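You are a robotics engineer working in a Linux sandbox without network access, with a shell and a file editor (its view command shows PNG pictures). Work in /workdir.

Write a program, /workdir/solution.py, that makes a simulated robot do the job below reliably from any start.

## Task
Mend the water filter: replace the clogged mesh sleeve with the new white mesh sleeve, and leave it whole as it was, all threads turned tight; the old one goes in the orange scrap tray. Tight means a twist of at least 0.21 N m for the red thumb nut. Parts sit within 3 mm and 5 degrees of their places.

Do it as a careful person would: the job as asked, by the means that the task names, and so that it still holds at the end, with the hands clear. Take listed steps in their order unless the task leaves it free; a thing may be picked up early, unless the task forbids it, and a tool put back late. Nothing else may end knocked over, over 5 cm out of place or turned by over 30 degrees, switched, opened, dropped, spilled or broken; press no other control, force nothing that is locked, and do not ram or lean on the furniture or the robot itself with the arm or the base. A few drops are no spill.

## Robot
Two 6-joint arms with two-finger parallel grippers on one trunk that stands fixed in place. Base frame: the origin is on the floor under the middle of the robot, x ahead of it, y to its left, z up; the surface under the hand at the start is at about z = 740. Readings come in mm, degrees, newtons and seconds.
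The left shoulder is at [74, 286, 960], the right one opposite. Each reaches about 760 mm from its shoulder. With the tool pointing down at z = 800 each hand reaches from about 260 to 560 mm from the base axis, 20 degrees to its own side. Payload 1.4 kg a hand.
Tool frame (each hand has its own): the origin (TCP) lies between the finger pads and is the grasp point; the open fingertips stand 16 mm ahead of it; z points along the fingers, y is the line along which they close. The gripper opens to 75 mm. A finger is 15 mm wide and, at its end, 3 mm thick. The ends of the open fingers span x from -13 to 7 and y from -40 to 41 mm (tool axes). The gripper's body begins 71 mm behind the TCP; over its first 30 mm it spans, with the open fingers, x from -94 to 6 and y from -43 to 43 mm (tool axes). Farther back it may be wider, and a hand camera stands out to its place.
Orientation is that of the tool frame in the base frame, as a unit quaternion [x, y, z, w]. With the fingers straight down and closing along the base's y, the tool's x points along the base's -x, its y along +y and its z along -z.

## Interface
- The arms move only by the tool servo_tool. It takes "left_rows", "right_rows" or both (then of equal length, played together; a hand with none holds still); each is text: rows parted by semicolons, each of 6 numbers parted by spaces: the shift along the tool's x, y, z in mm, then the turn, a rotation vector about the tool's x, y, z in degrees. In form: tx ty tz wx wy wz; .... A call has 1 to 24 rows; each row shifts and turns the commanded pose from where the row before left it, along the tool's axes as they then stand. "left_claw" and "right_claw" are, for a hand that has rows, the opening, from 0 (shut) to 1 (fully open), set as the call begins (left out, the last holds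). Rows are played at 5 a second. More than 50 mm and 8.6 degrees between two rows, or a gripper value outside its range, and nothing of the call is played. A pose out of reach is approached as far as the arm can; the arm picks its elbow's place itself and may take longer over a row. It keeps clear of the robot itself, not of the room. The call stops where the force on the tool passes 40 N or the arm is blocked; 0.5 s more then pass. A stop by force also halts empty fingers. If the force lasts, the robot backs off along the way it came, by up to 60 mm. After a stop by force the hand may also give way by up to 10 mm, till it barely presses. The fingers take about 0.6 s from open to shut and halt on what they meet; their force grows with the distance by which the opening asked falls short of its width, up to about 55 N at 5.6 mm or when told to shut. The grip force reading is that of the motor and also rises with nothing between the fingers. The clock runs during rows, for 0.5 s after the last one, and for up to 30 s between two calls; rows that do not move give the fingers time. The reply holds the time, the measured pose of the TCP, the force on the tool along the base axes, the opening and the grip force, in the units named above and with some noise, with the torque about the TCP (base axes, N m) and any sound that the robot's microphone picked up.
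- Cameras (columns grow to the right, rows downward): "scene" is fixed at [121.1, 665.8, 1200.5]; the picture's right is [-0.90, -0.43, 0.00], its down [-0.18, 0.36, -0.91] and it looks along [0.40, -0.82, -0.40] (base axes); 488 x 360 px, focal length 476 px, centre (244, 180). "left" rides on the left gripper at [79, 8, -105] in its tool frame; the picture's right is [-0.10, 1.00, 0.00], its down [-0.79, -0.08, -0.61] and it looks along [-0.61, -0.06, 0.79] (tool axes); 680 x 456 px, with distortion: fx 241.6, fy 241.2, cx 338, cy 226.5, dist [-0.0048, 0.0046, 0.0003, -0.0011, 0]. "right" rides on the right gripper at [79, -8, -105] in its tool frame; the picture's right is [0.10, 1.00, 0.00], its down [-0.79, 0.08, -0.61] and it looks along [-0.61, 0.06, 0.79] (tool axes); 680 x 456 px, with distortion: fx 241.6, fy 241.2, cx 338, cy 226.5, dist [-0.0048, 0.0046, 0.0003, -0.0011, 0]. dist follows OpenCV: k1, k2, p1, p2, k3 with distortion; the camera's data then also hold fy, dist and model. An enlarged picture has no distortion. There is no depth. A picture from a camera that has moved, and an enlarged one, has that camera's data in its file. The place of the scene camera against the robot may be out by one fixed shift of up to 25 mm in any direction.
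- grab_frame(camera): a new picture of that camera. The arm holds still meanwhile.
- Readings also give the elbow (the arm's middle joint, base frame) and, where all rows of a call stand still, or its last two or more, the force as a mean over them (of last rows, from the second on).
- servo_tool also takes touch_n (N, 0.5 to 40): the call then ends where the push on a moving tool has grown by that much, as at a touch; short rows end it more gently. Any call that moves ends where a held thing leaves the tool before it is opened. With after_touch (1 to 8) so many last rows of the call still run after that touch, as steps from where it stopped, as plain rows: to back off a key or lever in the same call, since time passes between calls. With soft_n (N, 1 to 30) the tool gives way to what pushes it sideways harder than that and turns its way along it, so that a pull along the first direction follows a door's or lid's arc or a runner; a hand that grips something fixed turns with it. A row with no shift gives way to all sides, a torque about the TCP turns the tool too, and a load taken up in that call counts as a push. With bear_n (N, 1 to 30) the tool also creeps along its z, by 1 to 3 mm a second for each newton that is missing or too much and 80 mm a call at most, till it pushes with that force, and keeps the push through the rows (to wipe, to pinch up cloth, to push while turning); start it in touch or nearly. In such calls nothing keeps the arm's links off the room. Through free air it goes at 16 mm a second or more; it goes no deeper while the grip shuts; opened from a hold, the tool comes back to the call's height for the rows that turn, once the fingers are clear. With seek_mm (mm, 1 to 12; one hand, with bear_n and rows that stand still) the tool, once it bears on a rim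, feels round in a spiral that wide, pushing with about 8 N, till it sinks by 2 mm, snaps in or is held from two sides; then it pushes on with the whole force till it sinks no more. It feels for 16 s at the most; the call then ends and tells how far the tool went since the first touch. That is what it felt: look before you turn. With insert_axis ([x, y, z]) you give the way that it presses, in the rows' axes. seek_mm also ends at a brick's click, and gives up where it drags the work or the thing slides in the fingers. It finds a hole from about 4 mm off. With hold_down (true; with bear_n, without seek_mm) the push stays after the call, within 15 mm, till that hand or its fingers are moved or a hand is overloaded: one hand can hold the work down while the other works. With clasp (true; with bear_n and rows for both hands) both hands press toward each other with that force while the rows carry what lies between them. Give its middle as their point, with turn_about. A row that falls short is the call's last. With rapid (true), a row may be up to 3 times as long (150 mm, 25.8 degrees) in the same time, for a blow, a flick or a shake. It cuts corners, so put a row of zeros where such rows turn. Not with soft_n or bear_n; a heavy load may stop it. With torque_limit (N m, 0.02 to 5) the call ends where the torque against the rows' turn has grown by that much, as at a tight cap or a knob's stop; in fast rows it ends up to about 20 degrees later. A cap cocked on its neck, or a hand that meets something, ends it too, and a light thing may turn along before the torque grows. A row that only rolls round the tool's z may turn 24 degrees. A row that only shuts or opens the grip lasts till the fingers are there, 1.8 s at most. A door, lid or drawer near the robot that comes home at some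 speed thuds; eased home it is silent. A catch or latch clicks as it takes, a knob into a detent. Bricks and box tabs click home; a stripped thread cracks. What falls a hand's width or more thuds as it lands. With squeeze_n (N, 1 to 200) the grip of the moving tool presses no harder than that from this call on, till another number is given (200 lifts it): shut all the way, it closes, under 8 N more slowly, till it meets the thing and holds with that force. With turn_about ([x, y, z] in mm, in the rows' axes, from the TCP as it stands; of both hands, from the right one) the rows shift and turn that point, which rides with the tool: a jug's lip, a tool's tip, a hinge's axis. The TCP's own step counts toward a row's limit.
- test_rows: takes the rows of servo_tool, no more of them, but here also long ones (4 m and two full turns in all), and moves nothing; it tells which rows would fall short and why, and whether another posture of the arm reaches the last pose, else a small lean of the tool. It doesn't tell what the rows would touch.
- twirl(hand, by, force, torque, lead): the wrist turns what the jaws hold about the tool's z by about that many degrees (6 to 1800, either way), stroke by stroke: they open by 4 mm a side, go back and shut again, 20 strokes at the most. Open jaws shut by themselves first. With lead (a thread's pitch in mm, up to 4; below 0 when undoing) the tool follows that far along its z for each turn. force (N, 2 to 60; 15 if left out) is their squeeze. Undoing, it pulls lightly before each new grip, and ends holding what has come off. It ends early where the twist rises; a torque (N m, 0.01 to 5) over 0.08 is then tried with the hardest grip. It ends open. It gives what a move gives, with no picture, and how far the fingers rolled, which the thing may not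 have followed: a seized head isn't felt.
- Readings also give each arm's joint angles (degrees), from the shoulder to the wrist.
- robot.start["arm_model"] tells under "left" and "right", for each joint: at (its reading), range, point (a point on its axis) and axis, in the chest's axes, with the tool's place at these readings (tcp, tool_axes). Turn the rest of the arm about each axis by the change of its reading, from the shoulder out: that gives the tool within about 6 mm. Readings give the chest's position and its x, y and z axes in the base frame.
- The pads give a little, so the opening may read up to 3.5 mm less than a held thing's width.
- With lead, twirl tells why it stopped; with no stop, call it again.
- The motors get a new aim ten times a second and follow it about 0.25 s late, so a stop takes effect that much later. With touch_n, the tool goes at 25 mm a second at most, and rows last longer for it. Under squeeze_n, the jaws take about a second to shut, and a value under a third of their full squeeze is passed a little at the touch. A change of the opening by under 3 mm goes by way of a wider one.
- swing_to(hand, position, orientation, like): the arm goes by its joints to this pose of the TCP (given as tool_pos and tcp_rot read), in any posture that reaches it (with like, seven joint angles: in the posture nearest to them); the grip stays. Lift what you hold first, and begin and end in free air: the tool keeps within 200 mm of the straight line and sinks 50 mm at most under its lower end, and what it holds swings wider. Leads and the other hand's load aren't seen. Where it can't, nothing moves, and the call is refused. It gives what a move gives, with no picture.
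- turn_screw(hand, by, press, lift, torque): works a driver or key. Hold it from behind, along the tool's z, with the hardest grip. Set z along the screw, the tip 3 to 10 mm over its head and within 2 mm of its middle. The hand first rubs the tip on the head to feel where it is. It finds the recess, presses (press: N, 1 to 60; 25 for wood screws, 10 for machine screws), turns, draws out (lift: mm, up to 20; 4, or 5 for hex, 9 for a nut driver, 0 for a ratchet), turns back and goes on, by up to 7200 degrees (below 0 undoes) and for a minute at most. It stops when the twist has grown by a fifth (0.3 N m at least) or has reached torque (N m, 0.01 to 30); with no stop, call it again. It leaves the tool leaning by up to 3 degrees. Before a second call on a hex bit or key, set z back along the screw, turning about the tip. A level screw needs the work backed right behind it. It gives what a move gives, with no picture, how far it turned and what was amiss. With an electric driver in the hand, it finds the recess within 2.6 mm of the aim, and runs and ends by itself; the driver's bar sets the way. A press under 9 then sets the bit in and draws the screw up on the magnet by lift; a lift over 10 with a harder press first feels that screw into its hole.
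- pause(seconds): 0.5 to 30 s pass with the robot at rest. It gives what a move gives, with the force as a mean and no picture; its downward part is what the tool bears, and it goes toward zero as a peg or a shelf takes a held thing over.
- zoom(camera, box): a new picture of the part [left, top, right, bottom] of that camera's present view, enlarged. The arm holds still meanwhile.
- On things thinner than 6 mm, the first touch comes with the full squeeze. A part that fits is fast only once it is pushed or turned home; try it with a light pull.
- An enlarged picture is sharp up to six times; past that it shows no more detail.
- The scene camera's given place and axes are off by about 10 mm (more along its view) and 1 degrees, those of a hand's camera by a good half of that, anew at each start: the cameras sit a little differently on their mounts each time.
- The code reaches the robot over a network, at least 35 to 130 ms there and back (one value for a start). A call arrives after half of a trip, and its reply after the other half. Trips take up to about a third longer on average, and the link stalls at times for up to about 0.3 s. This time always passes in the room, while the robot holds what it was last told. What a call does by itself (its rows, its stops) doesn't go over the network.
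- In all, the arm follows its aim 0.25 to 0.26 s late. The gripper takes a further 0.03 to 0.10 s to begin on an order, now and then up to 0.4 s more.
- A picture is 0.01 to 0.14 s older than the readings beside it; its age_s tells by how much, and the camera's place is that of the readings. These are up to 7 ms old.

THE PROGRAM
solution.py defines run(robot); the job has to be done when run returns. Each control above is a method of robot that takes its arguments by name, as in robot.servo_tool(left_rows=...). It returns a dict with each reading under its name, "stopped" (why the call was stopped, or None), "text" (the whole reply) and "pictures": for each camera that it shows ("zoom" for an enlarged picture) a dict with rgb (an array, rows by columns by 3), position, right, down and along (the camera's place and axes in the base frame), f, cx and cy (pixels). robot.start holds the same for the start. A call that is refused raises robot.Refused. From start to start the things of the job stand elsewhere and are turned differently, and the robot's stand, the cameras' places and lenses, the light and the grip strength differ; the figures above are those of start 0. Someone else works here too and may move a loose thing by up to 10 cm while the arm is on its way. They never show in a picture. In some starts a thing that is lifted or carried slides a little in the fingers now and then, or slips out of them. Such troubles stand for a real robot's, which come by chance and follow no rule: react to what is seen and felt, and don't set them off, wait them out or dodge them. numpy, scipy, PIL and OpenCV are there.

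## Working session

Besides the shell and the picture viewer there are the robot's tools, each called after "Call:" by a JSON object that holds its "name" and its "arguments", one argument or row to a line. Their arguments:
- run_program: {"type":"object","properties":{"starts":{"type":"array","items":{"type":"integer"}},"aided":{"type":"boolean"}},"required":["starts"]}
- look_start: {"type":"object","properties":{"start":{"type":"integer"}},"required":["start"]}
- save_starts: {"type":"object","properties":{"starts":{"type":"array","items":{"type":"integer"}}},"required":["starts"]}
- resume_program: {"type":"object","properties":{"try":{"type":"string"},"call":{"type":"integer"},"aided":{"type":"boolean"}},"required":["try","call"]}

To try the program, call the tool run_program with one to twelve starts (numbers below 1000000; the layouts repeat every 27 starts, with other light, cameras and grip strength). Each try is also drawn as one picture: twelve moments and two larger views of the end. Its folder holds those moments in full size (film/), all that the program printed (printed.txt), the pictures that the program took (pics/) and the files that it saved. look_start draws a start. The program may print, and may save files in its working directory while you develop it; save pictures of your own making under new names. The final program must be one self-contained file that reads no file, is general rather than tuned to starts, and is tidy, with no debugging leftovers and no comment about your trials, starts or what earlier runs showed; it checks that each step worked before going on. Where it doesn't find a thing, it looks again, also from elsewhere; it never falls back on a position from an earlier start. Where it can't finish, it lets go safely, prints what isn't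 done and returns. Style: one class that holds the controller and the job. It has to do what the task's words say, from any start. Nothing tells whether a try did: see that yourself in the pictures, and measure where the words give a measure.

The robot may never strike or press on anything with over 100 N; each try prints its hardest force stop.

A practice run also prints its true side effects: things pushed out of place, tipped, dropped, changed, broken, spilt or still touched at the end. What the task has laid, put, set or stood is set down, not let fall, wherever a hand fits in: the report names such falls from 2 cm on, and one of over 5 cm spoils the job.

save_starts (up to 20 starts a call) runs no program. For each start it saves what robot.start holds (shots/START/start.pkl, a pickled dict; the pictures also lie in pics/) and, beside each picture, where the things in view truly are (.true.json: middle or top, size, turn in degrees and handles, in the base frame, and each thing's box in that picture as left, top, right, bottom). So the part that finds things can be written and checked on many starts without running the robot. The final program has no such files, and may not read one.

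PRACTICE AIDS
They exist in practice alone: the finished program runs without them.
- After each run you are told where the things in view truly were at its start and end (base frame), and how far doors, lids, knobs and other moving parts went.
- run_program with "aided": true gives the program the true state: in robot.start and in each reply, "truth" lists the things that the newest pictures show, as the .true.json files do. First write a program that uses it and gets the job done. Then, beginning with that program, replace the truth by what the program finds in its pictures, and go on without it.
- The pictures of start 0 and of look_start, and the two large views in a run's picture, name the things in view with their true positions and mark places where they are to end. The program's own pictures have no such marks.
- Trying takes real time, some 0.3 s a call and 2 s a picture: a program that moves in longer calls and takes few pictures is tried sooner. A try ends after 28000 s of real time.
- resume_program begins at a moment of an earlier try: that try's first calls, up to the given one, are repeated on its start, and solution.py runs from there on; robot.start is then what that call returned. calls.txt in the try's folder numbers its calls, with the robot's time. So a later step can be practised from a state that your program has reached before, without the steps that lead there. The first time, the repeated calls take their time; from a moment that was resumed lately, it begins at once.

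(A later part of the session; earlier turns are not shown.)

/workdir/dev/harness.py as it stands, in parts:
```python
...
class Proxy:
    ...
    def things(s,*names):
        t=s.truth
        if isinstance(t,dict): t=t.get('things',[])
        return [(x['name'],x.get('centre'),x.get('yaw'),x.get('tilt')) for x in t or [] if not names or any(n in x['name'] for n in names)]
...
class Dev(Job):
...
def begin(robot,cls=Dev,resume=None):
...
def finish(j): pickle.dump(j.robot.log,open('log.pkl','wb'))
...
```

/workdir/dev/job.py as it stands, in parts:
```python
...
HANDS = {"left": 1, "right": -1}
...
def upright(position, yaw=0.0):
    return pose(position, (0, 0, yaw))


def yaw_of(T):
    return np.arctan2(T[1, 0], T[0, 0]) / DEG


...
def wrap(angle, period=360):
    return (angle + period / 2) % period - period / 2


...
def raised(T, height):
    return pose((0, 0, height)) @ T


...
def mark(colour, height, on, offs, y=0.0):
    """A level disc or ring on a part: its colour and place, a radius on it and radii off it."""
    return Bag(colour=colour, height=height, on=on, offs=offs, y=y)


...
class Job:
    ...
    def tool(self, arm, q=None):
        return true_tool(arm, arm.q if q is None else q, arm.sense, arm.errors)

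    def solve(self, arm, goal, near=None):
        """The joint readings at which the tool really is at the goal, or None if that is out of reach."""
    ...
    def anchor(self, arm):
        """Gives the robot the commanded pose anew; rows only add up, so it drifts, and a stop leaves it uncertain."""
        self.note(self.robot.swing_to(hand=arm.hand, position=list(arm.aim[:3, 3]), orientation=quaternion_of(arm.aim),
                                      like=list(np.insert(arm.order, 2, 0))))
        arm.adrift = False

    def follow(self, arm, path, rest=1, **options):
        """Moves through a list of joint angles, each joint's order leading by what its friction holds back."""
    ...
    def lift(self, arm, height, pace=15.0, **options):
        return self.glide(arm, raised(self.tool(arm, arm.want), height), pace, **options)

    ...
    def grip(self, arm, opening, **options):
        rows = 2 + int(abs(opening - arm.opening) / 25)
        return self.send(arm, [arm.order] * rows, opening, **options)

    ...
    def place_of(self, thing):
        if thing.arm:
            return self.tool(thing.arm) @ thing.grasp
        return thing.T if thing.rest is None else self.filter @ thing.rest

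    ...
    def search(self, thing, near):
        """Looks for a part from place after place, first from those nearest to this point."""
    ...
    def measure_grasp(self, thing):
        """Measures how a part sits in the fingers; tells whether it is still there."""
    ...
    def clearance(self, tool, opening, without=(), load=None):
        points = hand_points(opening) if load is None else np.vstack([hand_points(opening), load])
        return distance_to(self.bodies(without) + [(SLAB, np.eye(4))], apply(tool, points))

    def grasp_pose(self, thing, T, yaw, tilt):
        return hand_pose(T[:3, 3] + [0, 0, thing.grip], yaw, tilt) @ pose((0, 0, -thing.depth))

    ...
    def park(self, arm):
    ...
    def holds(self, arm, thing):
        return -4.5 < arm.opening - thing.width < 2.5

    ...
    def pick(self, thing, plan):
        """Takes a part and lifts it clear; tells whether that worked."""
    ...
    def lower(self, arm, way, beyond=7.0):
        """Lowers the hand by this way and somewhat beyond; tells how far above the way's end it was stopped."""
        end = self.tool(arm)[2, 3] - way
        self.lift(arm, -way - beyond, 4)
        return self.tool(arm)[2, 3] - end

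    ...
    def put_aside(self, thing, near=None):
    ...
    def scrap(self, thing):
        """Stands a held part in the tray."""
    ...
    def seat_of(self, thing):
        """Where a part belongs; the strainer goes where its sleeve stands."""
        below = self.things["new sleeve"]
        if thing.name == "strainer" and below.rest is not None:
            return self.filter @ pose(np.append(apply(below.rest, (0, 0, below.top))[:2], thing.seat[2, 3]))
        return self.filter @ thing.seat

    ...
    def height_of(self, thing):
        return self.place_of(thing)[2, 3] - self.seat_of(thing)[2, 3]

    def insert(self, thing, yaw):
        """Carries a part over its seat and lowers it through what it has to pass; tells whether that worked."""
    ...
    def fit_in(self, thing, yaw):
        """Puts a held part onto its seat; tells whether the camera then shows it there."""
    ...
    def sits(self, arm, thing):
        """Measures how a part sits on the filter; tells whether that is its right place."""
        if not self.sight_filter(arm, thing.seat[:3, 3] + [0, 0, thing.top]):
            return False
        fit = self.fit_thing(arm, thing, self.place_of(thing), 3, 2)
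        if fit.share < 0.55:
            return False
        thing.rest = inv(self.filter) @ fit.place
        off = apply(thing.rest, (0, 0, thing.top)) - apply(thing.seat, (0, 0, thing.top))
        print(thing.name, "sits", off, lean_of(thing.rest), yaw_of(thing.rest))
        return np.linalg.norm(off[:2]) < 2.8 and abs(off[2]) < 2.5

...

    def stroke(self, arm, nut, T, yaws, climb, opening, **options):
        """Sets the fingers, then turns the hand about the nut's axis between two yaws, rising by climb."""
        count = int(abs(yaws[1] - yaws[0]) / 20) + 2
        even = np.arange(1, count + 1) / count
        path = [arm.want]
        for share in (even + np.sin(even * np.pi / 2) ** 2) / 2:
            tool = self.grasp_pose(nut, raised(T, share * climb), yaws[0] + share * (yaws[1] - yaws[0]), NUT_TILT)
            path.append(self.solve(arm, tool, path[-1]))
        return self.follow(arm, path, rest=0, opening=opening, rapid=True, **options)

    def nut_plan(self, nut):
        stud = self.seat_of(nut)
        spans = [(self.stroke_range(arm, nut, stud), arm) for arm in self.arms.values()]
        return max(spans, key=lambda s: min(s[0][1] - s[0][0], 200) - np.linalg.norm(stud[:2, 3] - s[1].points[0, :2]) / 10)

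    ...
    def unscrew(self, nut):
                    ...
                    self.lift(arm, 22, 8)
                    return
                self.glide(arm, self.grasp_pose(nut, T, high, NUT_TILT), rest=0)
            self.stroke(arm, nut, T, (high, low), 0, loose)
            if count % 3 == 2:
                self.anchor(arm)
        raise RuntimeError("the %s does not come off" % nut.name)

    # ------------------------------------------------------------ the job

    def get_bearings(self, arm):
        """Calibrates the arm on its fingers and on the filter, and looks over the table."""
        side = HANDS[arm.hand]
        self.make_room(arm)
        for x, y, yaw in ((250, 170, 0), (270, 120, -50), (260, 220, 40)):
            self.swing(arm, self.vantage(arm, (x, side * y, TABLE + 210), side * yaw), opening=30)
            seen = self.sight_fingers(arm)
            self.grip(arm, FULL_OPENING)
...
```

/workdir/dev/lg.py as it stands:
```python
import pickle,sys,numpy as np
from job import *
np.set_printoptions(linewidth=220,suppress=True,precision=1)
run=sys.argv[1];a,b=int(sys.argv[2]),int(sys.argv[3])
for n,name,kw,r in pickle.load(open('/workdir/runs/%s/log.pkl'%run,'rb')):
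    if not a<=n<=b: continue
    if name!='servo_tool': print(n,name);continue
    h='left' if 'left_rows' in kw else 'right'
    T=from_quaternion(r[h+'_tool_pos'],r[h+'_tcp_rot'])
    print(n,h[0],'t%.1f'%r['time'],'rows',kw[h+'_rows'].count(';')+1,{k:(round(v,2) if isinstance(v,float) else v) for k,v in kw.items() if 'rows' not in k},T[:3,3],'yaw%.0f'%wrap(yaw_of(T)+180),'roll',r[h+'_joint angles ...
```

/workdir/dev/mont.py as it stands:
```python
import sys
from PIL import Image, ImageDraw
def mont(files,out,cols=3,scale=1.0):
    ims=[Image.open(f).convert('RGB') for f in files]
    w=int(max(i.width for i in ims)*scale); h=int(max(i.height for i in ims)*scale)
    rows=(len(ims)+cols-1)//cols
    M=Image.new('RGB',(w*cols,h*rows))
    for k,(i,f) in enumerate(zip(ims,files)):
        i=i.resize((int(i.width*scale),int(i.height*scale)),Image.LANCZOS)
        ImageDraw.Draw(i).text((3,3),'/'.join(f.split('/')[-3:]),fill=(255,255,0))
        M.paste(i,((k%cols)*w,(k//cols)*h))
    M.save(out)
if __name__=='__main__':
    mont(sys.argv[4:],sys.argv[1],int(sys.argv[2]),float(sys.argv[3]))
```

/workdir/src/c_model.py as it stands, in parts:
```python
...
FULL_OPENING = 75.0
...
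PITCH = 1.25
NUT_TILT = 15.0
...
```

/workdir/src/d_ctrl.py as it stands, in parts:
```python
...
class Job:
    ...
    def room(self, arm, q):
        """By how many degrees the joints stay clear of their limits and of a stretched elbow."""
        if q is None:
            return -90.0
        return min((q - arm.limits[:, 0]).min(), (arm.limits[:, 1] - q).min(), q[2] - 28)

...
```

```bash
cd /workdir; python3 - <<'E'
s=open('src/e_job.py').read()
s=s.replace('''    def stroke(self, arm, nut, T, yaws, climb, opening, **options):
        """Sets the fingers, then turns the hand about the nut's axis between two yaws, rising by climb."""
        count = int(abs(yaws[1] - yaws[0]) / 20) + 2
''','''    def stroke(self, arm, nut, T, yaws, climb, opening, pace=20, **options):
        """Sets the fingers, then turns the hand about the nut's axis between two yaws, rising by climb."""
        count = int(abs(yaws[1] - yaws[0]) / pace) + 2
''')
s=s.replace('''    # ------------------------------------------------------------ the job
''','''    def tighten(self, arm, nut, T, yaw):
        """Turns a nut on in small steps from this yaw; tells by how much, and whether it became tight."""
        self.grip(arm, 0)
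        twists = []
        for turned in range(4, 61, 4):
            self.follow(arm, [self.solve(arm, self.grasp_pose(nut, T, yaw - turned, NUT_TILT), arm.want)], rest=0)
            twists.append(arm.moment[2])
            if len(twists) > 1 and twists[-1] > TIGHT and twists[-2] > 0.7 * TIGHT or len(twists) > 5 and max(twists) < 0.2:
                break
        print("twists", np.round(twists, 2))
        return turned, twists[-1] > TIGHT and self.holds(arm, nut)

    def screw_on(self, nut):
        """Sets a nut on its stud, runs it down and tightens it; tells whether it then sits there."""
        (low, high), arm = self.nut_plan(nut)
        loose, front = nut.width + 8, np.clip(0, low + 65, high)
        self.fetch(nut, None, [arm])
        if not self.insert(nut, front):
            return False
        self.lower(arm, self.height_of(nut) - THREAD, 4)
        nut.arm, nut.rest = None, raised(nut.seat, THREAD)
        seat, yaw, left = self.seat_of(nut), front, THREAD
        for count in range(30):
            T, climb = raised(seat, max(left, 0) - 1.5 * (count < 2)), PITCH * (low - yaw) / 360
            free = self.stroke(arm, nut, T, (yaw, low), climb, 0, 20 if left + climb > 0.9 else 8, torque_limit=0.2)
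            if not self.holds(arm, nut) or left < -4:
                break
            now = low + wrap(yaw_of(self.tool(arm, arm.want)) + 180 - low - 90) + 90
            left -= PITCH * (yaw - now) / 360
            T = raised(seat, max(left, 0))
            if not free or arm.moment[2] > 0.25:
                self.stroke(arm, nut, T, (now, front), 0, loose)
                self.anchor(arm)
                turned, tight = self.tighten(arm, nut, T, front)
                now, left = front - turned, left - PITCH * turned / 360
                if tight:
                    break
            self.stroke(arm, nut, T, (now, high), 0, loose)
            if count % 3 == 2 or arm.adrift:
                self.anchor(arm)
            yaw = high
        print(nut.name, "left", left, count)
        self.grip(arm, nut.width + 14)
        self.lift(arm, 40)
        nut.rest = raised(nut.seat, max(left, 0))
        return self.sits(arm, nut) and tight

    # ------------------------------------------------------------ the job
''').replace("seat, yaw, left = self.seat_of(nut), front, THREAD","seat, yaw, left, tight = self.seat_of(nut), front, THREAD, False")
s=s.replace("return np.linalg.norm(off[:2]) < 2.8 and abs(off[2]) < 2.5","return np.linalg.norm(off[:2]) < 3.5 and abs(off[2]) < 2.5")
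s+='''
    def recover(self, thing):
        """Finds a part again that is not where it should be."""
        near, arm = self.place_of(thing)[:2, 3], thing.arm
        print("the %s is missing; looking for it" % thing.name)
        thing.arm = thing.rest = None
        thing.untouched = False
        if arm:
            self.grip(arm, FULL_OPENING)
        self.search(thing, near)

    def fetch(self, thing, target, arms=None):
        """Takes a part into a hand that can also reach the target; gives the plan for that."""
        for _ in range(6):
            place = self.place_of(thing)
            direct = self.plan(thing, [place] if target is None else [place, target], arms)
            plan = direct or self.plan(thing, [place])
            if plan is None:
                break
            print(thing.name, plan.arm.hand, plan.merit, plan.tilt, np.round(plan.yaws), direct is not None)
            if not self.pick(thing, plan):
                self.recover(thing)
            elif direct:
                return plan
            elif not self.put_aside(thing, np.array([300, 0])):
                self.recover(thing)
        raise RuntimeError("the %s could not be picked up" % thing.name)

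    def clear_away(self, thing):
        """Takes a part off the filter and stands it on the table."""
        while thing.T is None:
            if thing.arm is None:
                self.fetch(thing, None)
            if not self.put_aside(thing):
                self.recover(thing)

    def discard(self, thing):
        tray = self.things["tray"]
        if tray.T is None:
            self.search(tray, self.filter[:2, 3] + [0, 200])
        for _ in range(4):
            self.fetch(thing, tray.T)
            if self.scrap(thing):
                return
            if not (self.measure_grasp(thing) and self.put_aside(thing)):
                self.recover(thing)
        raise RuntimeError("the %s is not in the tray" % thing.name)

    def install(self, thing):
        for _ in range(4):
            if "nut" in thing.name:
                done = self.screw_on(thing)
            else:
                done = self.fit_in(thing, self.fetch(thing, self.seat_of(thing)).yaws[1])
            if done:
                return
            if thing.arm and not (self.measure_grasp(thing) and self.put_aside(thing)):
                self.recover(thing)
        raise RuntimeError("the %s does not go into its place" % thing.name)

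    def mend(self):
        parts = self.things
        for arm in self.arms.values():
            self.get_bearings(arm)
        if parts["new sleeve"].T is None:
            self.search(parts["new sleeve"], self.filter[:2, 3])
        self.mark("cal")
        for name in ("right nut", "left nut"):
            self.unscrew(parts[name])
            self.clear_away(parts[name])
        self.mark("nuts")
        for name in ("cover", "strainer"):
            self.clear_away(parts[name])
        self.mark("open")
        self.discard(parts["old sleeve"])
        for name in ("new sleeve", "strainer", "cover", "left nut", "right nut"):
            self.mark(name.replace(" ", "_"))
            self.install(parts[name])
        for arm in self.arms.values():
            if not arm.parked:
                self.park(arm)
'''
open('src/e_job.py','w').write(s)
E
cat >> src/c_model.py <<'E'
THREAD = 7.6
TIGHT = 0.45
E
bash dev/build.sh; cat > solution.py <<'E'
import sys,traceback; sys.path.insert(0,'/workdir/dev')
from harness import *
def run(robot):
    j=begin(robot)
    try: j.mend();print('DONE')
    except Exception: traceback.print_exc(file=sys.stdout)
    finally: finish(j)
E
cd dev; python3 -c "import harness"; python3 -m pyflakes job.py
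```

```text
python3.13: No module named pyflakes
```

Call:
{"name": "run_program", "arguments": {
  "starts": [0,2,3,7,10,12,20,26]
}}

```text
start 0: the program ran to its end; ended at 189 s after 89 calls; force stops 0; side effects: none; picture: runs/017_start0/film.png
truly, at the start (base frame, mm): 
truly, at the end (base frame, mm): 
MARK cal call 46 t 79.9
Traceback (most recent call last):
  File "solution.py", line 5, in run
    try: j.mend();print('DONE')
         ~~~~~~^^
  File "/workdir/dev/job.py", line 1343, in mend
    self.unscrew(parts[name])
    ~~~~~~~~~~~~^^^^^^^^^^^^^
  File "/workdir/dev/job.py", line 1173, in unscrew
    self.come_to_nut(arm, nut, low)
    ~~~~~~~~~~~~~~~~^^^^^^^^^^^^^^^
  File "/workdir/dev/job.py", line 1164, in come_to_nut
    self.travel(arm, raised(self.grasp_pose(nut, self.place_of(nut), yaw, NUT_TILT), 55), opening=nut.width + 8)
    ~~~~~~~~~~~^^^^^^^^^^^^^^^^^^^^^^^^^^^^^^^^^^^^^^^^^^^^^^^^^^^^^^^^^^^^^^^^^^^^^^^^^^^^^^^^^^^^^^^^^^^^^^^^^
  File "/workdir/dev/job.py", line 936, in travel
    raise RuntimeError("there is no clear way for the %s arm" % arm.hand)
RuntimeError: there is no clear way for the right arm

start 2: the program ran to its end; ended at 176 s after 84 calls; force stops 0; side effects: none; picture: runs/017_start2/film.png
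truly, at the start (base frame, mm): 
truly, at the end (base frame, mm): 
MARK cal call 42 t 68.6
Traceback (most recent call last):
  File "solution.py", line 5, in run
    try: j.mend();print('DONE')
         ~~~~~~^^
  File "/workdir/dev/job.py", line 1343, in mend
    self.unscrew(parts[name])
    ~~~~~~~~~~~~^^^^^^^^^^^^^
  File "/workdir/dev/job.py", line 1173, in unscrew
    self.come_to_nut(arm, nut, low)
    ~~~~~~~~~~~~~~~~^^^^^^^^^^^^^^^
  File "/workdir/dev/job.py", line 1164, in come_to_nut
    self.travel(arm, raised(self.grasp_pose(nut, self.place_of(nut), yaw, NUT_TILT), 55), opening=nut.width + 8)
    ~~~~~~~~~~~^^^^^^^^^^^^^^^^^^^^^^^^^^^^^^^^^^^^^^^^^^^^^^^^^^^^^^^^^^^^^^^^^^^^^^^^^^^^^^^^^^^^^^^^^^^^^^^^^
  File "/workdir/dev/job.py", line 936, in travel
    raise RuntimeError("there is no clear way for the %s arm" % arm.hand)
RuntimeError: there is no clear way for the right arm

start 3: the program ran to its end; ended at 445 s after 202 calls; force stops 0; side effects: none; picture: runs/017_start3/film.png
truly, at the start (base frame, mm): 
truly, at the end (base frame, mm): white mesh sleeve middle [202.0, -5.0, 776.0], turned -64.0 degrees; coarse strainer middle [320.0, -119.0, 762.0], turned -112.0 degrees; filter cover middle [511.0, 124.0, 767.0], turned -90.0 degrees; red thumb nut middle [256.0, 140.0, 749.0], turned 179.0 degrees; red thumb nut middle [254.0, 47.0, 749.0], turned -68.0 degrees; clogged mesh sleeve middle [384.0, 289.0, 780.0], turned -54.0 degrees; scrap tray top [389.0, 291.0, 744.0], turned -104.0 degrees; filter body middle [390.0, 60.0, 781.0], turned -90.0 degrees; folded teal t-shirt middle [310.0, -512.0, 771.0], turned -89.0 degrees; folded teal t-shirt middle [313.0, -508.0, 750.0], turned -91.0 degrees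; orange scrap tray middle [389.0, 291.0, 755.0], turned -104.0 degrees; red tea towel middle [580.0, -419.0, 758.0]; filter leaflet middle [652.0, 179.0, 873.0], turned -76.0 degrees; hold-down bar middle [380.0, 445.0, 748.0], turned 2.0 degrees
MARK cal call 39 t 75.0
MARK nuts call 128 t 308.0
cover left 1.8494211975177808 15 [3.] True
strainer left 1.9438254083142867 15 [-37.] True
MARK open call 166 t 379.2
old sleeve left 1.5352022956874358 15 [-37.  -1.] True
MARK new_sleeve call 186 t 414.2
new sleeve right 1.4922330327322042 15 [84. 49.] True
the new sleeve is missing; looking for it
Traceback (most recent call last):
  File "solution.py", line 5, in run
    try: j.mend();print('DONE')
         ~~~~~~^^
  File "/workdir/dev/job.py", line 1352, in mend
    self.install(parts[name])
    ~~~~~~~~~~~~^^^^^^^^^^^^^
  File "/workdir/dev/job.py", line 1328, in install
    done = self.fit_in(thing, self.fetch(thing, self.seat_of(thing)).yaws[1])
                              ~~~~~~~~~~^^^^^^^^^^^^^^^^^^^^^^^^^^^^
  File "/workdir/dev/job.py", line 1301, in fetch
    raise RuntimeError("the %s could not be picked up" % thing.name)
RuntimeError: the new sleeve could not be picked up

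start 7: the program ran to its end; ended at 861 s after 421 calls; force stops 0; side effects: none; picture: runs/017_start7/film.png
truly, at the start (base frame, mm): 
truly, at the end (base frame, mm): 
MARK cal call 39 t 71.9
MARK nuts call 124 t 287.3
cover right 1.8644375043430026 15 [4.] True
strainer right 1.932076457150687 15 [30.] True
MARK open call 164 t 358.7
old sleeve right 1.5226296577787717 15 [30. 59.] True
MARK new_sleeve call 186 t 398.1
new sleeve right 1.5218891319232817 15 [ 1. 30.] True
the new sleeve is missing; looking for it
new sleeve right 1.5215937847794372 15 [-9. 30.] True
new sleeve sits [-0.77 -0.07 -0.32] 0.5667233390658987 34.858635515307185
MARK strainer call 219 t 448.6
strainer right 1.8791248246503458 15 [144.  30.] True
strainer sits [-0.84 -0.48  0.82] 1.2682540353911531 -0.13157943816770135
MARK cover call 246 t 490.6
cover right 2.039073375048823 15 [50.  5.] True
cover sits [0.91 0.04 0.04] 0.012765923418811886 -0.2585464067393538
MARK left_nut call 281 t 539.0
left nut right 1.8866984824429425 15.0 [81.] True
  #336 STOPPED stopped in row 18 (right hand): the torque grew by the amount asked; the commanded pose is now the measured one
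twists [0.24 0.17 0.29 0.37 0.37 0.34 0.62]
left nut left -0.03616717263960252 10
left nut sits [-0.32 -0.06  0.68] 1.3231923322829517 -0.0066472712447764645
MARK right_nut call 350 t 697.7
right nut right 1.8562479955088262 15.0 [75.] True
  #405 STOPPED stopped in row 11 (right hand): the torque grew by the amount asked; the commanded pose is now the measured one
twists [0.11 0.18 0.32 0.27 0.31 0.4  0.52]
right nut left -0.022219433101592842 10
right nut sits [-0.62  0.14  0.79] 0.6950995544283011 -0.0012774299082805693
DONE

start 10: the program ran to its end; ended at 397 s after 185 calls; force stops 0; side effects: none; picture: runs/017_start10/film.png
truly, at the start (base frame, mm): 
truly, at the end (base frame, mm): 
MARK cal call 37 t 63.7
MARK nuts call 123 t 278.6
cover right 1.87561477411121 15 [-1.] True
strainer right 1.93060441511289 15 [19.] True
MARK open call 161 t 350.5
old sleeve left 1.351823745868168 25 [-50. -21.] True
MARK new_sleeve call 185 t 396.8
Traceback (most recent call last):
  File "solution.py", line 5, in run
    try: j.mend();print('DONE')
         ~~~~~~^^
  File "/workdir/dev/job.py", line 1352, in mend
    self.install(parts[name])
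    ~~~~~~~~~~~~^^^^^^^^^^^^^
  File "/workdir/dev/job.py", line 1328, in install
    done = self.fit_in(thing, self.fetch(thing, self.seat_of(thing)).yaws[1])
                              ~~~~~~~~~~^^^^^^^^^^^^^^^^^^^^^^^^^^^^
  File "/workdir/dev/job.py", line 1301, in fetch
    raise RuntimeError("the %s could not be picked up" % thing.name)
RuntimeError: the new sleeve could not be picked up

start 12: the program ran to its end; ended at 68 s after 37 calls; force stops 0; side effects: none; picture: runs/017_start12/film.png
truly, at the start (base frame, mm): 
truly, at the end (base frame, mm): 
MARK cal call 36 t 62.5
Traceback (most recent call last):
  File "solution.py", line 5, in run
    try: j.mend();print('DONE')
         ~~~~~~^^
  File "/workdir/dev/job.py", line 1343, in mend
    self.unscrew(parts[name])
    ~~~~~~~~~~~~^^^^^^^^^^^^^
  File "/workdir/dev/job.py", line 1173, in unscrew
    self.come_to_nut(arm, nut, low)
    ~~~~~~~~~~~~~~~~^^^^^^^^^^^^^^^
  File "/workdir/dev/job.py", line 1164, in come_to_nut
    self.travel(arm, raised(self.grasp_pose(nut, self.place_of(nut), yaw, NUT_TILT), 55), opening=nut.width + 8)
    ~~~~~~~~~~~^^^^^^^^^^^^^^^^^^^^^^^^^^^^^^^^^^^^^^^^^^^^^^^^^^^^^^^^^^^^^^^^^^^^^^^^^^^^^^^^^^^^^^^^^^^^^^^^^
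  File "/workdir/dev/job.py", line 936, in travel
    raise RuntimeError("there is no clear way for the %s arm" % arm.hand)
RuntimeError: there is no clear way for the left arm

start 20: the program ran to its end; ended at 71 s after 41 calls; force stops 0; side effects: none; picture: runs/017_start20/film.png
truly, at the start (base frame, mm): 
truly, at the end (base frame, mm): 
MARK cal call 41 t 70.9
Traceback (most recent call last):
  File "solution.py", line 5, in run
    try: j.mend();print('DONE')
         ~~~~~~^^
  File "/workdir/dev/job.py", line 1343, in mend
    self.unscrew(parts[name])
    ~~~~~~~~~~~~^^^^^^^^^^^^^
  File "/workdir/dev/job.py", line 1173, in unscrew
    self.come_to_nut(arm, nut, low)
    ~~~~~~~~~~~~~~~~^^^^^^^^^^^^^^^
  File "/workdir/dev/job.py", line 1164, in come_to_nut
    self.travel(arm, raised(self.grasp_pose(nut, self.place_of(nut), yaw, NUT_TILT), 55), opening=nut.width + 8)
    ~~~~~~~~~~~^^^^^^^^^^^^^^^^^^^^^^^^^^^^^^^^^^^^^^^^^^^^^^^^^^^^^^^^^^^^^^^^^^^^^^^^^^^^^^^^^^^^^^^^^^^^^^^^^
  File "/workdir/dev/job.py", line 936, in travel
    raise RuntimeError("there is no clear way for the %s arm" % arm.hand)
RuntimeError: there is no clear way for the right arm

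start 26: the program ran to its end; ended at 825 s after 398 calls; force stops 0; side effects: none; picture: runs/017_start26/film.png
truly, at the start (base frame, mm): 
truly, at the end (base frame, mm): 
MARK cal call 39 t 72.2
MARK nuts call 127 t 297.4
cover left 1.8538497009836408 15 [-2.] True
strainer left 1.9483034622294464 15 [-39.] True
MARK open call 164 t 363.9
old sleeve left 1.539098000496897 15 [-39. -14.] True
MARK new_sleeve call 184 t 397.6
new sleeve right 1.5313095462392559 15 [54. 38.] True
new sleeve sits [-0.69 -0.13 -0.28] 0.4709647350594268 -14.464138908093762
MARK strainer call 213 t 440.4
strainer left 2.112226247102086 15 [-73. -39.] True
strainer sits [-0.28 -1.02  0.63] 1.2841724147493232 0.004007685204468565
MARK cover call 246 t 491.0
cover left 1.8848464270081484 15 [-2. -2.] True
cover sits [ 1.02 -1.16  0.2 ] 0.178217542212817 -0.20215389278598989
MARK left_nut call 279 t 534.3
left nut left 1.9487997491823061 15.0 [-43.] True
  #324 STOPPED stopped in row 9 (left hand): the torque grew by the amount asked; the commanded pose is now the measured one
twists [0.09 0.14 0.23 0.25 0.36 0.41 0.49]
left nut left -0.022950016074692534 10
left nut sits [-0.6   0.13  0.97] 0.8854664397771407 -0.0013466573244903348
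MARK right_nut call 338 t 675.7
right nut right 1.9459967621504446 15.0 [41.] True
  #384 STOPPED stopped in row 17 (right hand): the torque grew by the amount asked; the commanded pose is now the measured one
twists [0.17 0.36 0.32 0.38 0.46]
right nut left -0.0208180701778464 10
right nut sits [-0.23 -0.01  0.28] 1.0337986771441043 -0.003914206036329908
DONE
```

```bash
cd /workdir; cd dev; cat > t6.py <<'E'
from harness import *
import glob
def state(run,name):
    j=Dev.__new__(Dev);vars(j).update(pickle.load(open('/workdir/runs/%s/mark_%s.pkl'%(run,name),'rb'))[1]);return j
if __name__=='__main__':
  for s in(0,2,12,20,3,10,7,26):
    j=state('017_start%d'%s,'cal');print(s,j.filter[:3,3],j.things['new sleeve'].T[:3,3],j.things['tray'].T[:3,3])
    for n in('right nut','left nut'):
        t=j.things[n];(low,high),a=j.nut_plan(t);print('  ',n,a.hand,round(low),round(high),[round(j.room(a,j.solve(a,raised(j.grasp_pose(t,j.place_of(t),low,15),z)))) for z in(0,25,55,70,90)],[round(j.room(a,j.solve(a,raised(j.grasp_pose(t,j.place_of(t),(low+high)/2,15),z)))) for z in(0,25,55,70,90,130)])
  print(a.limits)
E
python3 t6.py; python3 lg.py 017_start3 186 205|cut -c1-170;  python3 lg.py 017_start7 186 205|cut -c1-170; cd ..; python3 dev/mont.py dev/m.png 4 0.7 runs/017_start3/view_0[34]*.png runs/017_start3/view_19*.png runs/017_start3/view_20*.png runs/017_start7/view_18[7-9].png runs/017_start7/view_19*.png
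```

```text
0 [ 516.36 -106.88  740.  ] [ 414.67 -204.09  745.35] [484.5 119.5 740. ]
   right nut right -85 135 [8, 8, 8, 8, 6] [49, 44, 38, 35, 31, 21]
   left nut right -60 135 [11, 5, -90, -90, -90] [29, 25, 19, 15, 7, -90]
2 [ 492.54 -113.23  740.  ] [ 517.72 -294.96  738.72] [447. 114. 740.]
   right nut right -95 125 [7, 7, 7, 5, 1] [47, 42, 36, 33, 29, 20]
   left nut right -44 116 [12, 5, -90, -90, -90] [26, 22, 15, 10, 0, -90]
12 [482.82  69.98 740.  ] [ 423.14 -105.85  740.49] [473.5 313.5 740. ]
   right nut left 0 0 [5, -5, -90, -90, -90] [5, -5, -90, -90, -90, -90]
   left nut left -131 89 [7, 7, 4, 0, -5] [43, 38, 32, 29, 24, 14]
20 [496.4   51.73 740.  ] [ 477.02 -190.13  739.97] [504.75 261.75 740.  ]
   right nut right -32 98 [12, 5, -90, -90, -90] [22, 17, 9, 2, -90, -90]
   left nut left -132 88 [7, 7, 7, 7, 2] [47, 43, 37, 34, 29, 20]
3 [375.77  64.55 740.  ] [241.4  -46.36 740.98] [359.71 295.14 740.  ]
   right nut right -72 153 [4, 4, 4, 4, 0] [46, 41, 35, 32, 28, 19]
   left nut left -138 87 [4, 4, 4, 4, 4] [54, 49, 42, 39, 35, 26]
10 [380.05 -82.33 740.  ] [216.07 -52.27 741.26] [411. 162. 740.]
   right nut right -95 130 [5, 5, 5, 5, 5] [59, 54, 47, 44, 39, 31]
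   left nut right -78 147 [4, 4, 4, 4, 4] [50, 46, 40, 37, 32, 23]
7 [ 397.67 -107.68  740.  ] [ 434.49 -294.23  739.23] [295.5  99.5 740. ]
   right nut right -85 140 [5, 5, 5, 5, 5] [55, 50, 43, 40, 36, 27]
   left nut right -67 153 [6, 6, 6, 6, 2] [46, 41, 36, 32, 28, 19]
26 [442.54  -5.84 740.  ] [ 296.64 -195.37  741.32] [405. 215. 740.]
   right nut right -79 141 [8, 8, 8, 6, 1] [46, 41, 35, 32, 28, 18]
   left nut left -141 79 [6, 6, 6, 6, 6] [53, 48, 42, 39, 35, 26]
[[-148.  173.]
 [ -88.  118.]
 [   2.  175.]
 [ -88.   88.]
 [   2.  178.]
 [-118.  118.]]
186 l t414.2 rows 6 {} [385.2 287.9 848.3] yaw-0 roll 0.4 F [-0.1, 0.1, -0.9] M [-0.03, -0.03, 0.01] op 62.3 0.0 
187 l t419.5 rows 6 {} [384.2 288.6 939.5] yaw-0 roll 0.3 F [0.8, 0.2, -0.9] M [0.02, -0.03, 0.01] op 62.3 0.0 
188 l t421.4 rows 6 {} [304.8 392.9 989.8] yaw1 roll -21.6 F [1.5, 0.9, -0.3] M [0.05, -0.03, 0.03] op 62.3 0.1 
189 r t426.3 rows 20 {'right_claw': 0.93} [249.2 -54.9 865.2] yaw82 roll -31.5 F [0.4, 0.3, 0.2] M [-0.05, 0.01, -0.01] op 69.2 0.0 
190 swing_to
191 r t428.1 rows 2 {} [251.2 -49.8 859.2] yaw83 roll -31.5 F [0.5, 0.8, 1.2] M [-0.03, 0.03, -0.01] op 69.2 0.0 
192 zoom
193 r t429.4 rows 1 {} [249.1 -50.3 870.9] yaw83 roll -31.5 F [0.9, 0.9, -1.6] M [0.04, -0.02, -0.01] op 69.2 0.0 
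194 r t434.1 rows 20 {} [255.8 -74.6 958.2] yaw-1 roll 42.1 F [-1.8, -0.9, -0.9] M [0.08, 0.01, 0.01] op 69.2 0.0 
195 swing_to
196 zoom
197 zoom
198 r t439.6 rows 13 {} [ 260.7 -393.8  991.2] yaw-2 roll -24.8 F [1.0, -0.3, 1.0] M [-0.03, 0.05, -0.02] op 69.2 0.1 
199 l t443.0 rows 13 {} [267.6  79.8 958.2] yaw0 roll 40.2 F [-1.5, 1.7, -0.9] M [-0.06, 0.01, -0.02] op 62.3 0.1 
200 swing_to
201 zoom
202 zoom
186 r t398.1 rows 6 {} [307.5 113.4 848.5] yaw55 roll 3.8 F [0.4, -0.7, -1.2] M [0.03, -0.01, -0.01] op 61.8 0.0 
187 r t406.2 rows 19 {'right_claw': 0.93} [ 413.5 -280.1  853.7] yaw-4 roll 7.0 F [1.9, 0.7, -0.5] M [-0.03, 0.03, -0.02] op 70.1 0.0 
188 swing_to
189 zoom
190 r t409.6 rows 8 {} [ 333.2 -211.1  957.3] yaw-5 roll 19.9 F [0.5, -0.9, -0.2] M [0.0, -0.04, 0.02] op 70.1 0.1 
191 swing_to
192 zoom
193 zoom
194 r t418.0 rows 9 {'right_claw': 0.93} [ 386.7 -338.7  853.8] yaw-14 roll 6.6 F [0.3, 0.6, 0.7] M [0.02, 0.01, -0.02] op 70.1 0.1 
195 swing_to
196 zoom
197 r t421.1 rows 7 {} [ 389.9 -339.2  828.9] yaw-14 roll 6.6 F [-0.1, -0.4, 1.2] M [0.02, 0.0, -0.01] op 70.1 0.1 
198 zoom
199 r t423.4 rows 7 {} [ 388.7 -339.7  798.3] yaw-14 roll 6.6 F [1.2, -0.1, -0.2] M [0.02, 0.03, -0.05] op 70.1 0.1 
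200 r t425.0 rows 4 {'right_claw': 0.0} [ 388.6 -339.7  797.9] yaw-14 roll 6.6 F [-0.7, 0.8, 3.0] M [0.05, 0.0, -0.01] op 43.6 51.0 
201 r t426.6 rows 5 {} [ 390.5 -340.   815.9] yaw-14 roll 6.6 F [-0.1, 1.3, -2.4] M [0.04, -0.01, -0.02] op 43.6 51.3 
202 zoom
203 r t429.1 rows 5 {} [ 388.6 -339.4  896.8] yaw-14 roll 6.6 F [-2.1, 0.7, -1.7] M [0.01, -0.03, -0.03] op 43.6 51.0 
204 r t431.9 rows 11 {} [386.3 -96.5 897. ] yaw25 roll 6.1 F [-1.9, -1.3, -0.2] M [-0.06, 0.0, 0.02] op 43.6 51.1 
205 swing_to
```

View /workdir/dev/m.png

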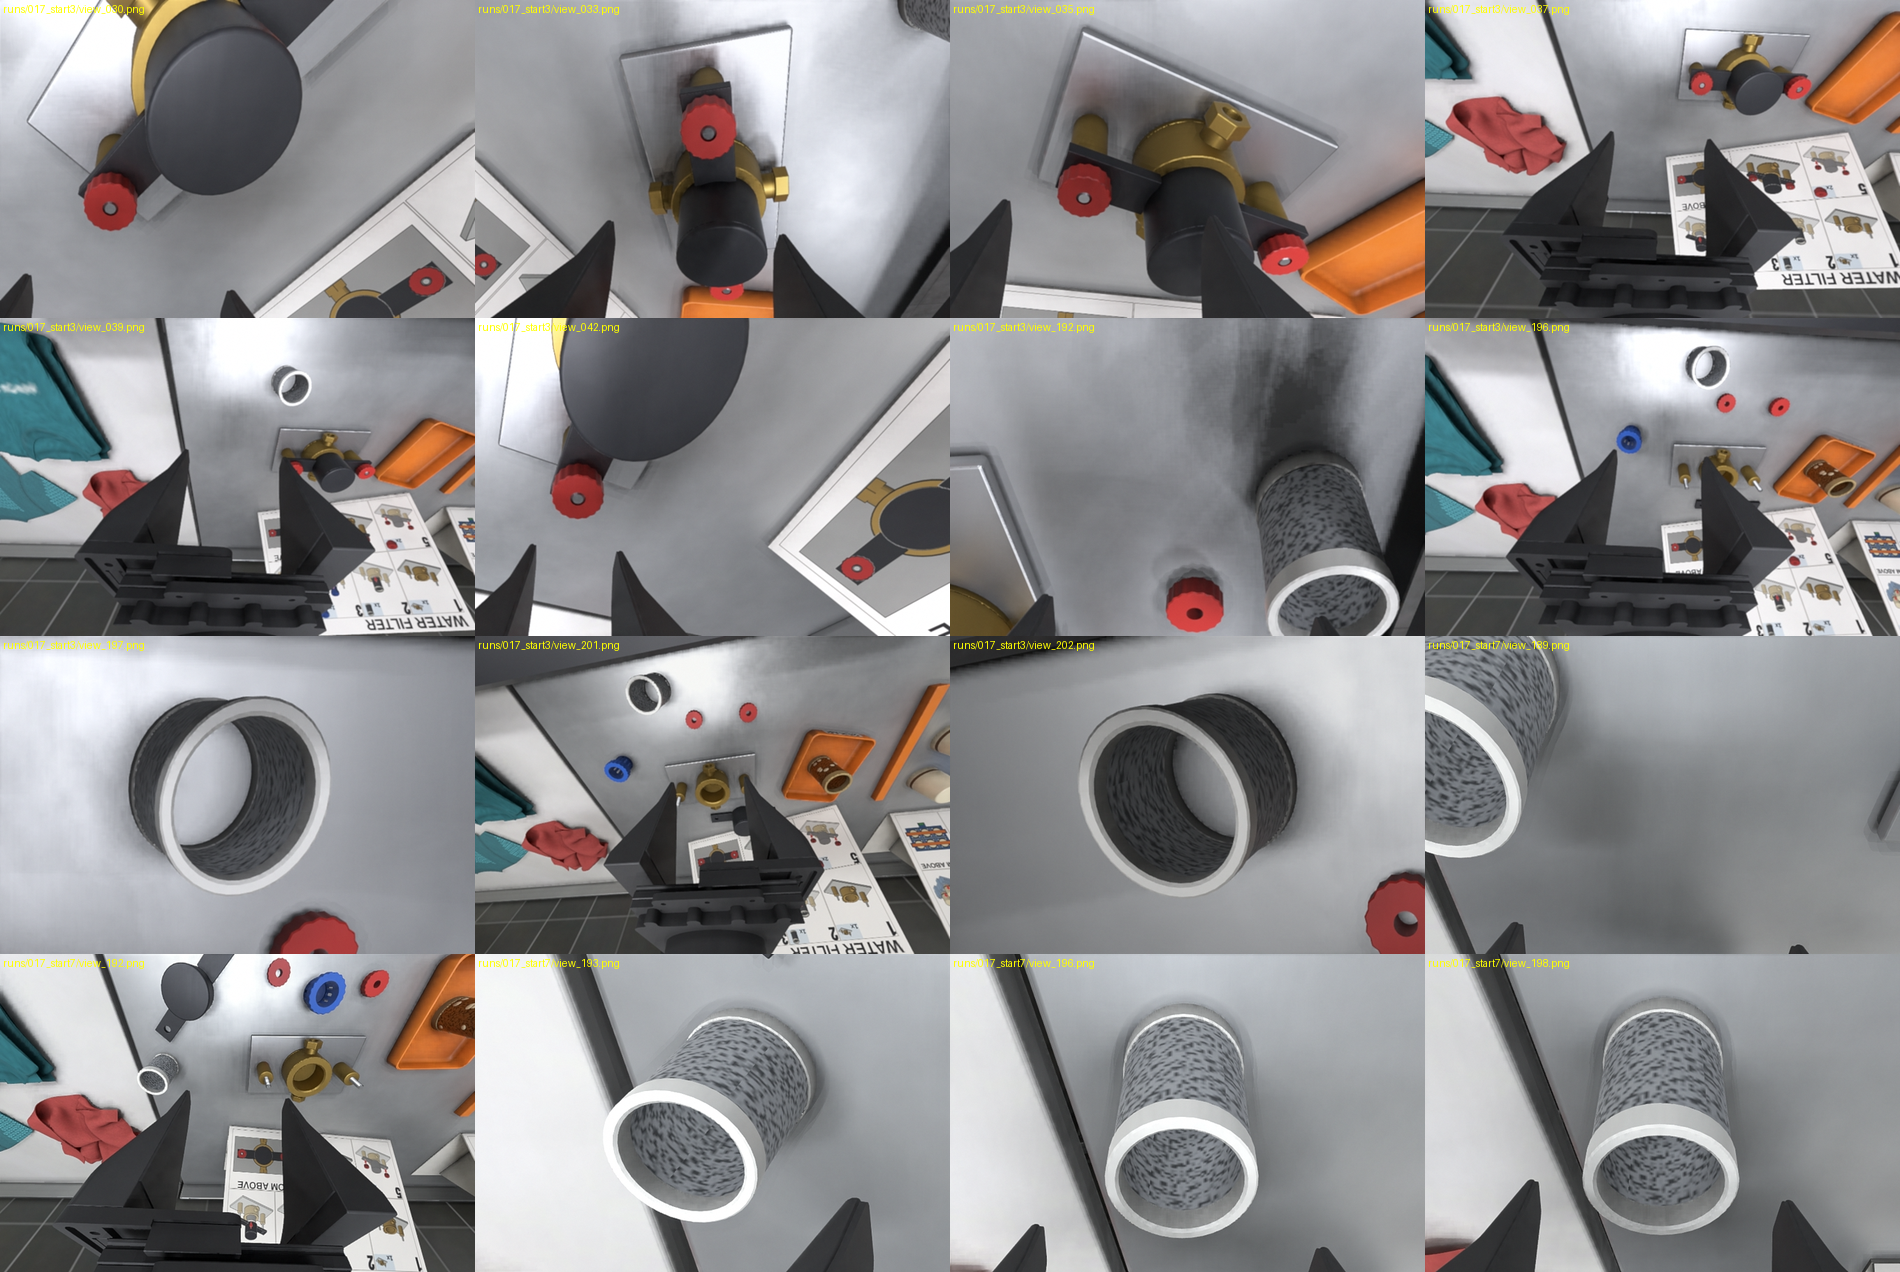

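```bash
cd /workdir/dev; cat > t7.py <<'E'
from t6 import *
j=state('017_start10','new_sleeve');t=j.things['new sleeve']
for P in((216,-52),(195,-15)):
  T=upright((*P,740))
  for a in j.arms.values():
    for tilt in(-15,0,15,25,35):
        out=[]
        for yaw in np.arange(30,181,15)*-HANDS[a.hand]:
            g=j.grasp_pose(t,T,yaw,tilt);out.append('%4d/%3d'%(j.room(a,j.solve(a,g)),min(j.clearance(raised(g,z),62,[t.name]) for z in(0,25,50))))
        print(P,a.hand,tilt,' '.join(out))
E
python3 t7.py; grep -n "SLAB\|slab" ../dev/*.py | grep -v job.py | head; cd ..;ls runs/017_start3/film
```

```text
(216, -52) left -15   11/ 17    7/ 10    4/  0    5/ -7    7/-11   12/-29   18/-37   25/-40   33/-42   29/-37   14/-33
(216, -52) left 0   33/  4   32/  1   31/ -6   31/-10   32/-11   33/-26   34/-37   36/-41   37/-40   23/-32    8/-25
(216, -52) left 15   52/-27   54/-27   56/-27   55/-14   54/-11   52/-22   48/-27   44/-27   32/-27   16/-18    1/ -4
(216, -52) left 25   64/-33   62/-33   61/-33   61/-16   62/-11   64/-18   57/-18   44/-18   28/-16   11/ -6   -4/  7
(216, -52) left 35   55/-39   51/-39   49/-39   49/-19   51/-10   55/-13   56/-13   41/-12   23/ -4    5/  6  -10/ 19
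(216, -52) right -15   32/ 17   31/ 10   31/  0   32/ -7   34/-11   38/-29   42/-37   48/-40   34/-42   19/-37    2/-33
(216, -52) right 0   49/  4   49/  1   49/ -6   49/-10   50/-11   50/-26   51/-37   40/-41   25/-40   10/-32   -5/-25
(216, -52) right 15   43/-27   42/-27   42/-27   43/-14   43/-11   44/-22   45/-27   32/-27   16/-27    1/-18  -14/ -4
(216, -52) right 25   33/-33   32/-33   32/-33   33/-16   35/-11   38/-18   42/-18   26/-18    9/-16   -5/ -6  -20/  7
(216, -52) right 35   24/-39   22/-39   21/-39   23/-19   27/-10   33/-13   37/-13   19/-12    1/ -4  -13/  6  -27/ 19
(195, -15) left -15   21/  1   18/-10   16/-21   16/-28   18/-32   21/-40   26/-42   32/-42   39/-42   31/-42   16/-42
(195, -15) left 0   39/ -8   39/-19   38/-27   38/-31   39/-32   39/-42   40/-42   42/-42   39/-42   25/-42    9/-41
(195, -15) left 15   57/-27   59/-28   60/-33   60/-35   59/-32   57/-33   54/-33   48/-33   33/-27   17/-27    2/-25
(195, -15) left 25   53/-33   50/-34   49/-34   49/-34   50/-32   53/-29   56/-29   45/-27   28/-19   11/-18   -3/-13
(195, -15) left 35   44/-39   40/-40   38/-39   38/-39   40/-31   44/-27   50/-27   41/-19   22/-13    5/-13  -10/  0
(195, -15) right -15   30/  1   28/-10   28/-21   28/-28   30/-32   33/-40   38/-42   43/-42   40/-42   25/-42    9/-42
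(195, -15) right 0   48/ -8   47/-19   47/-27   47/-31   48/-32   48/-42   49/-42   46/-42   32/-42   17/-42    1/-41
(195, -15) right 15   48/-27   47/-28   47/-33   47/-35   48/-32   49/-33   50/-33   39/-33   24/-27    8/-27   -6/-25
(195, -15) right 25   39/-33   37/-34   36/-34   37/-34   38/-32   41/-29   45/-29   34/-27   17/-19    1/-18  -13/-13
(195, -15) right 35   30/-39   27/-40   26/-39   27/-39   29/-31   34/-27   40/-27   29/-19   10/-13   -5/-13  -20/  0
00_0s.png
01_24s.png
02_46s.png
03_70s.png
04_93s.png
05_124s.png
06_149s.png
07_193s.png
08_243s.png
09_311s.png
10_364s.png
11_445s.png
```

View /workdir/runs/017_start3/film.png

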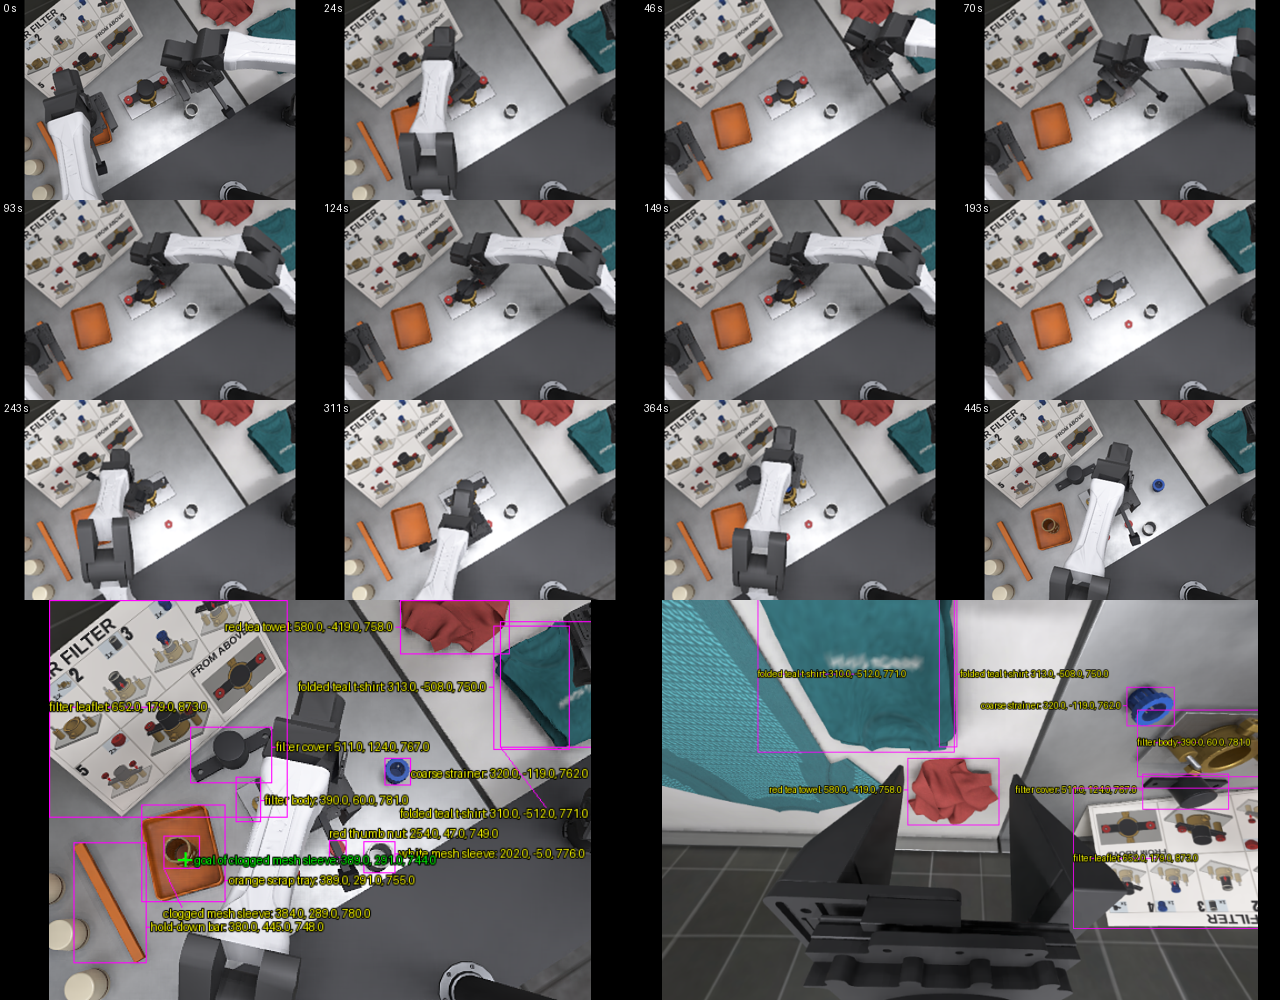

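```bash
cd /workdir; python3 dev/mont.py dev/m.png 4 0.7 runs/017_start3/fit_197* runs/017_start3/fit_202* runs/017_start7/fit_19[3-9]* runs/017_start7/fit_20[0-9]* runs/017_start26/fit_19*  runs/017_start26/fit_20*; grep -h "" runs/017_start7/calls.txt | head -5
```

```text
1 2.1 s servo_tool
2 3.9 s servo_tool
3 4.0 s zoom
4 6.1 s servo_tool
5 6.2 s zoom
```

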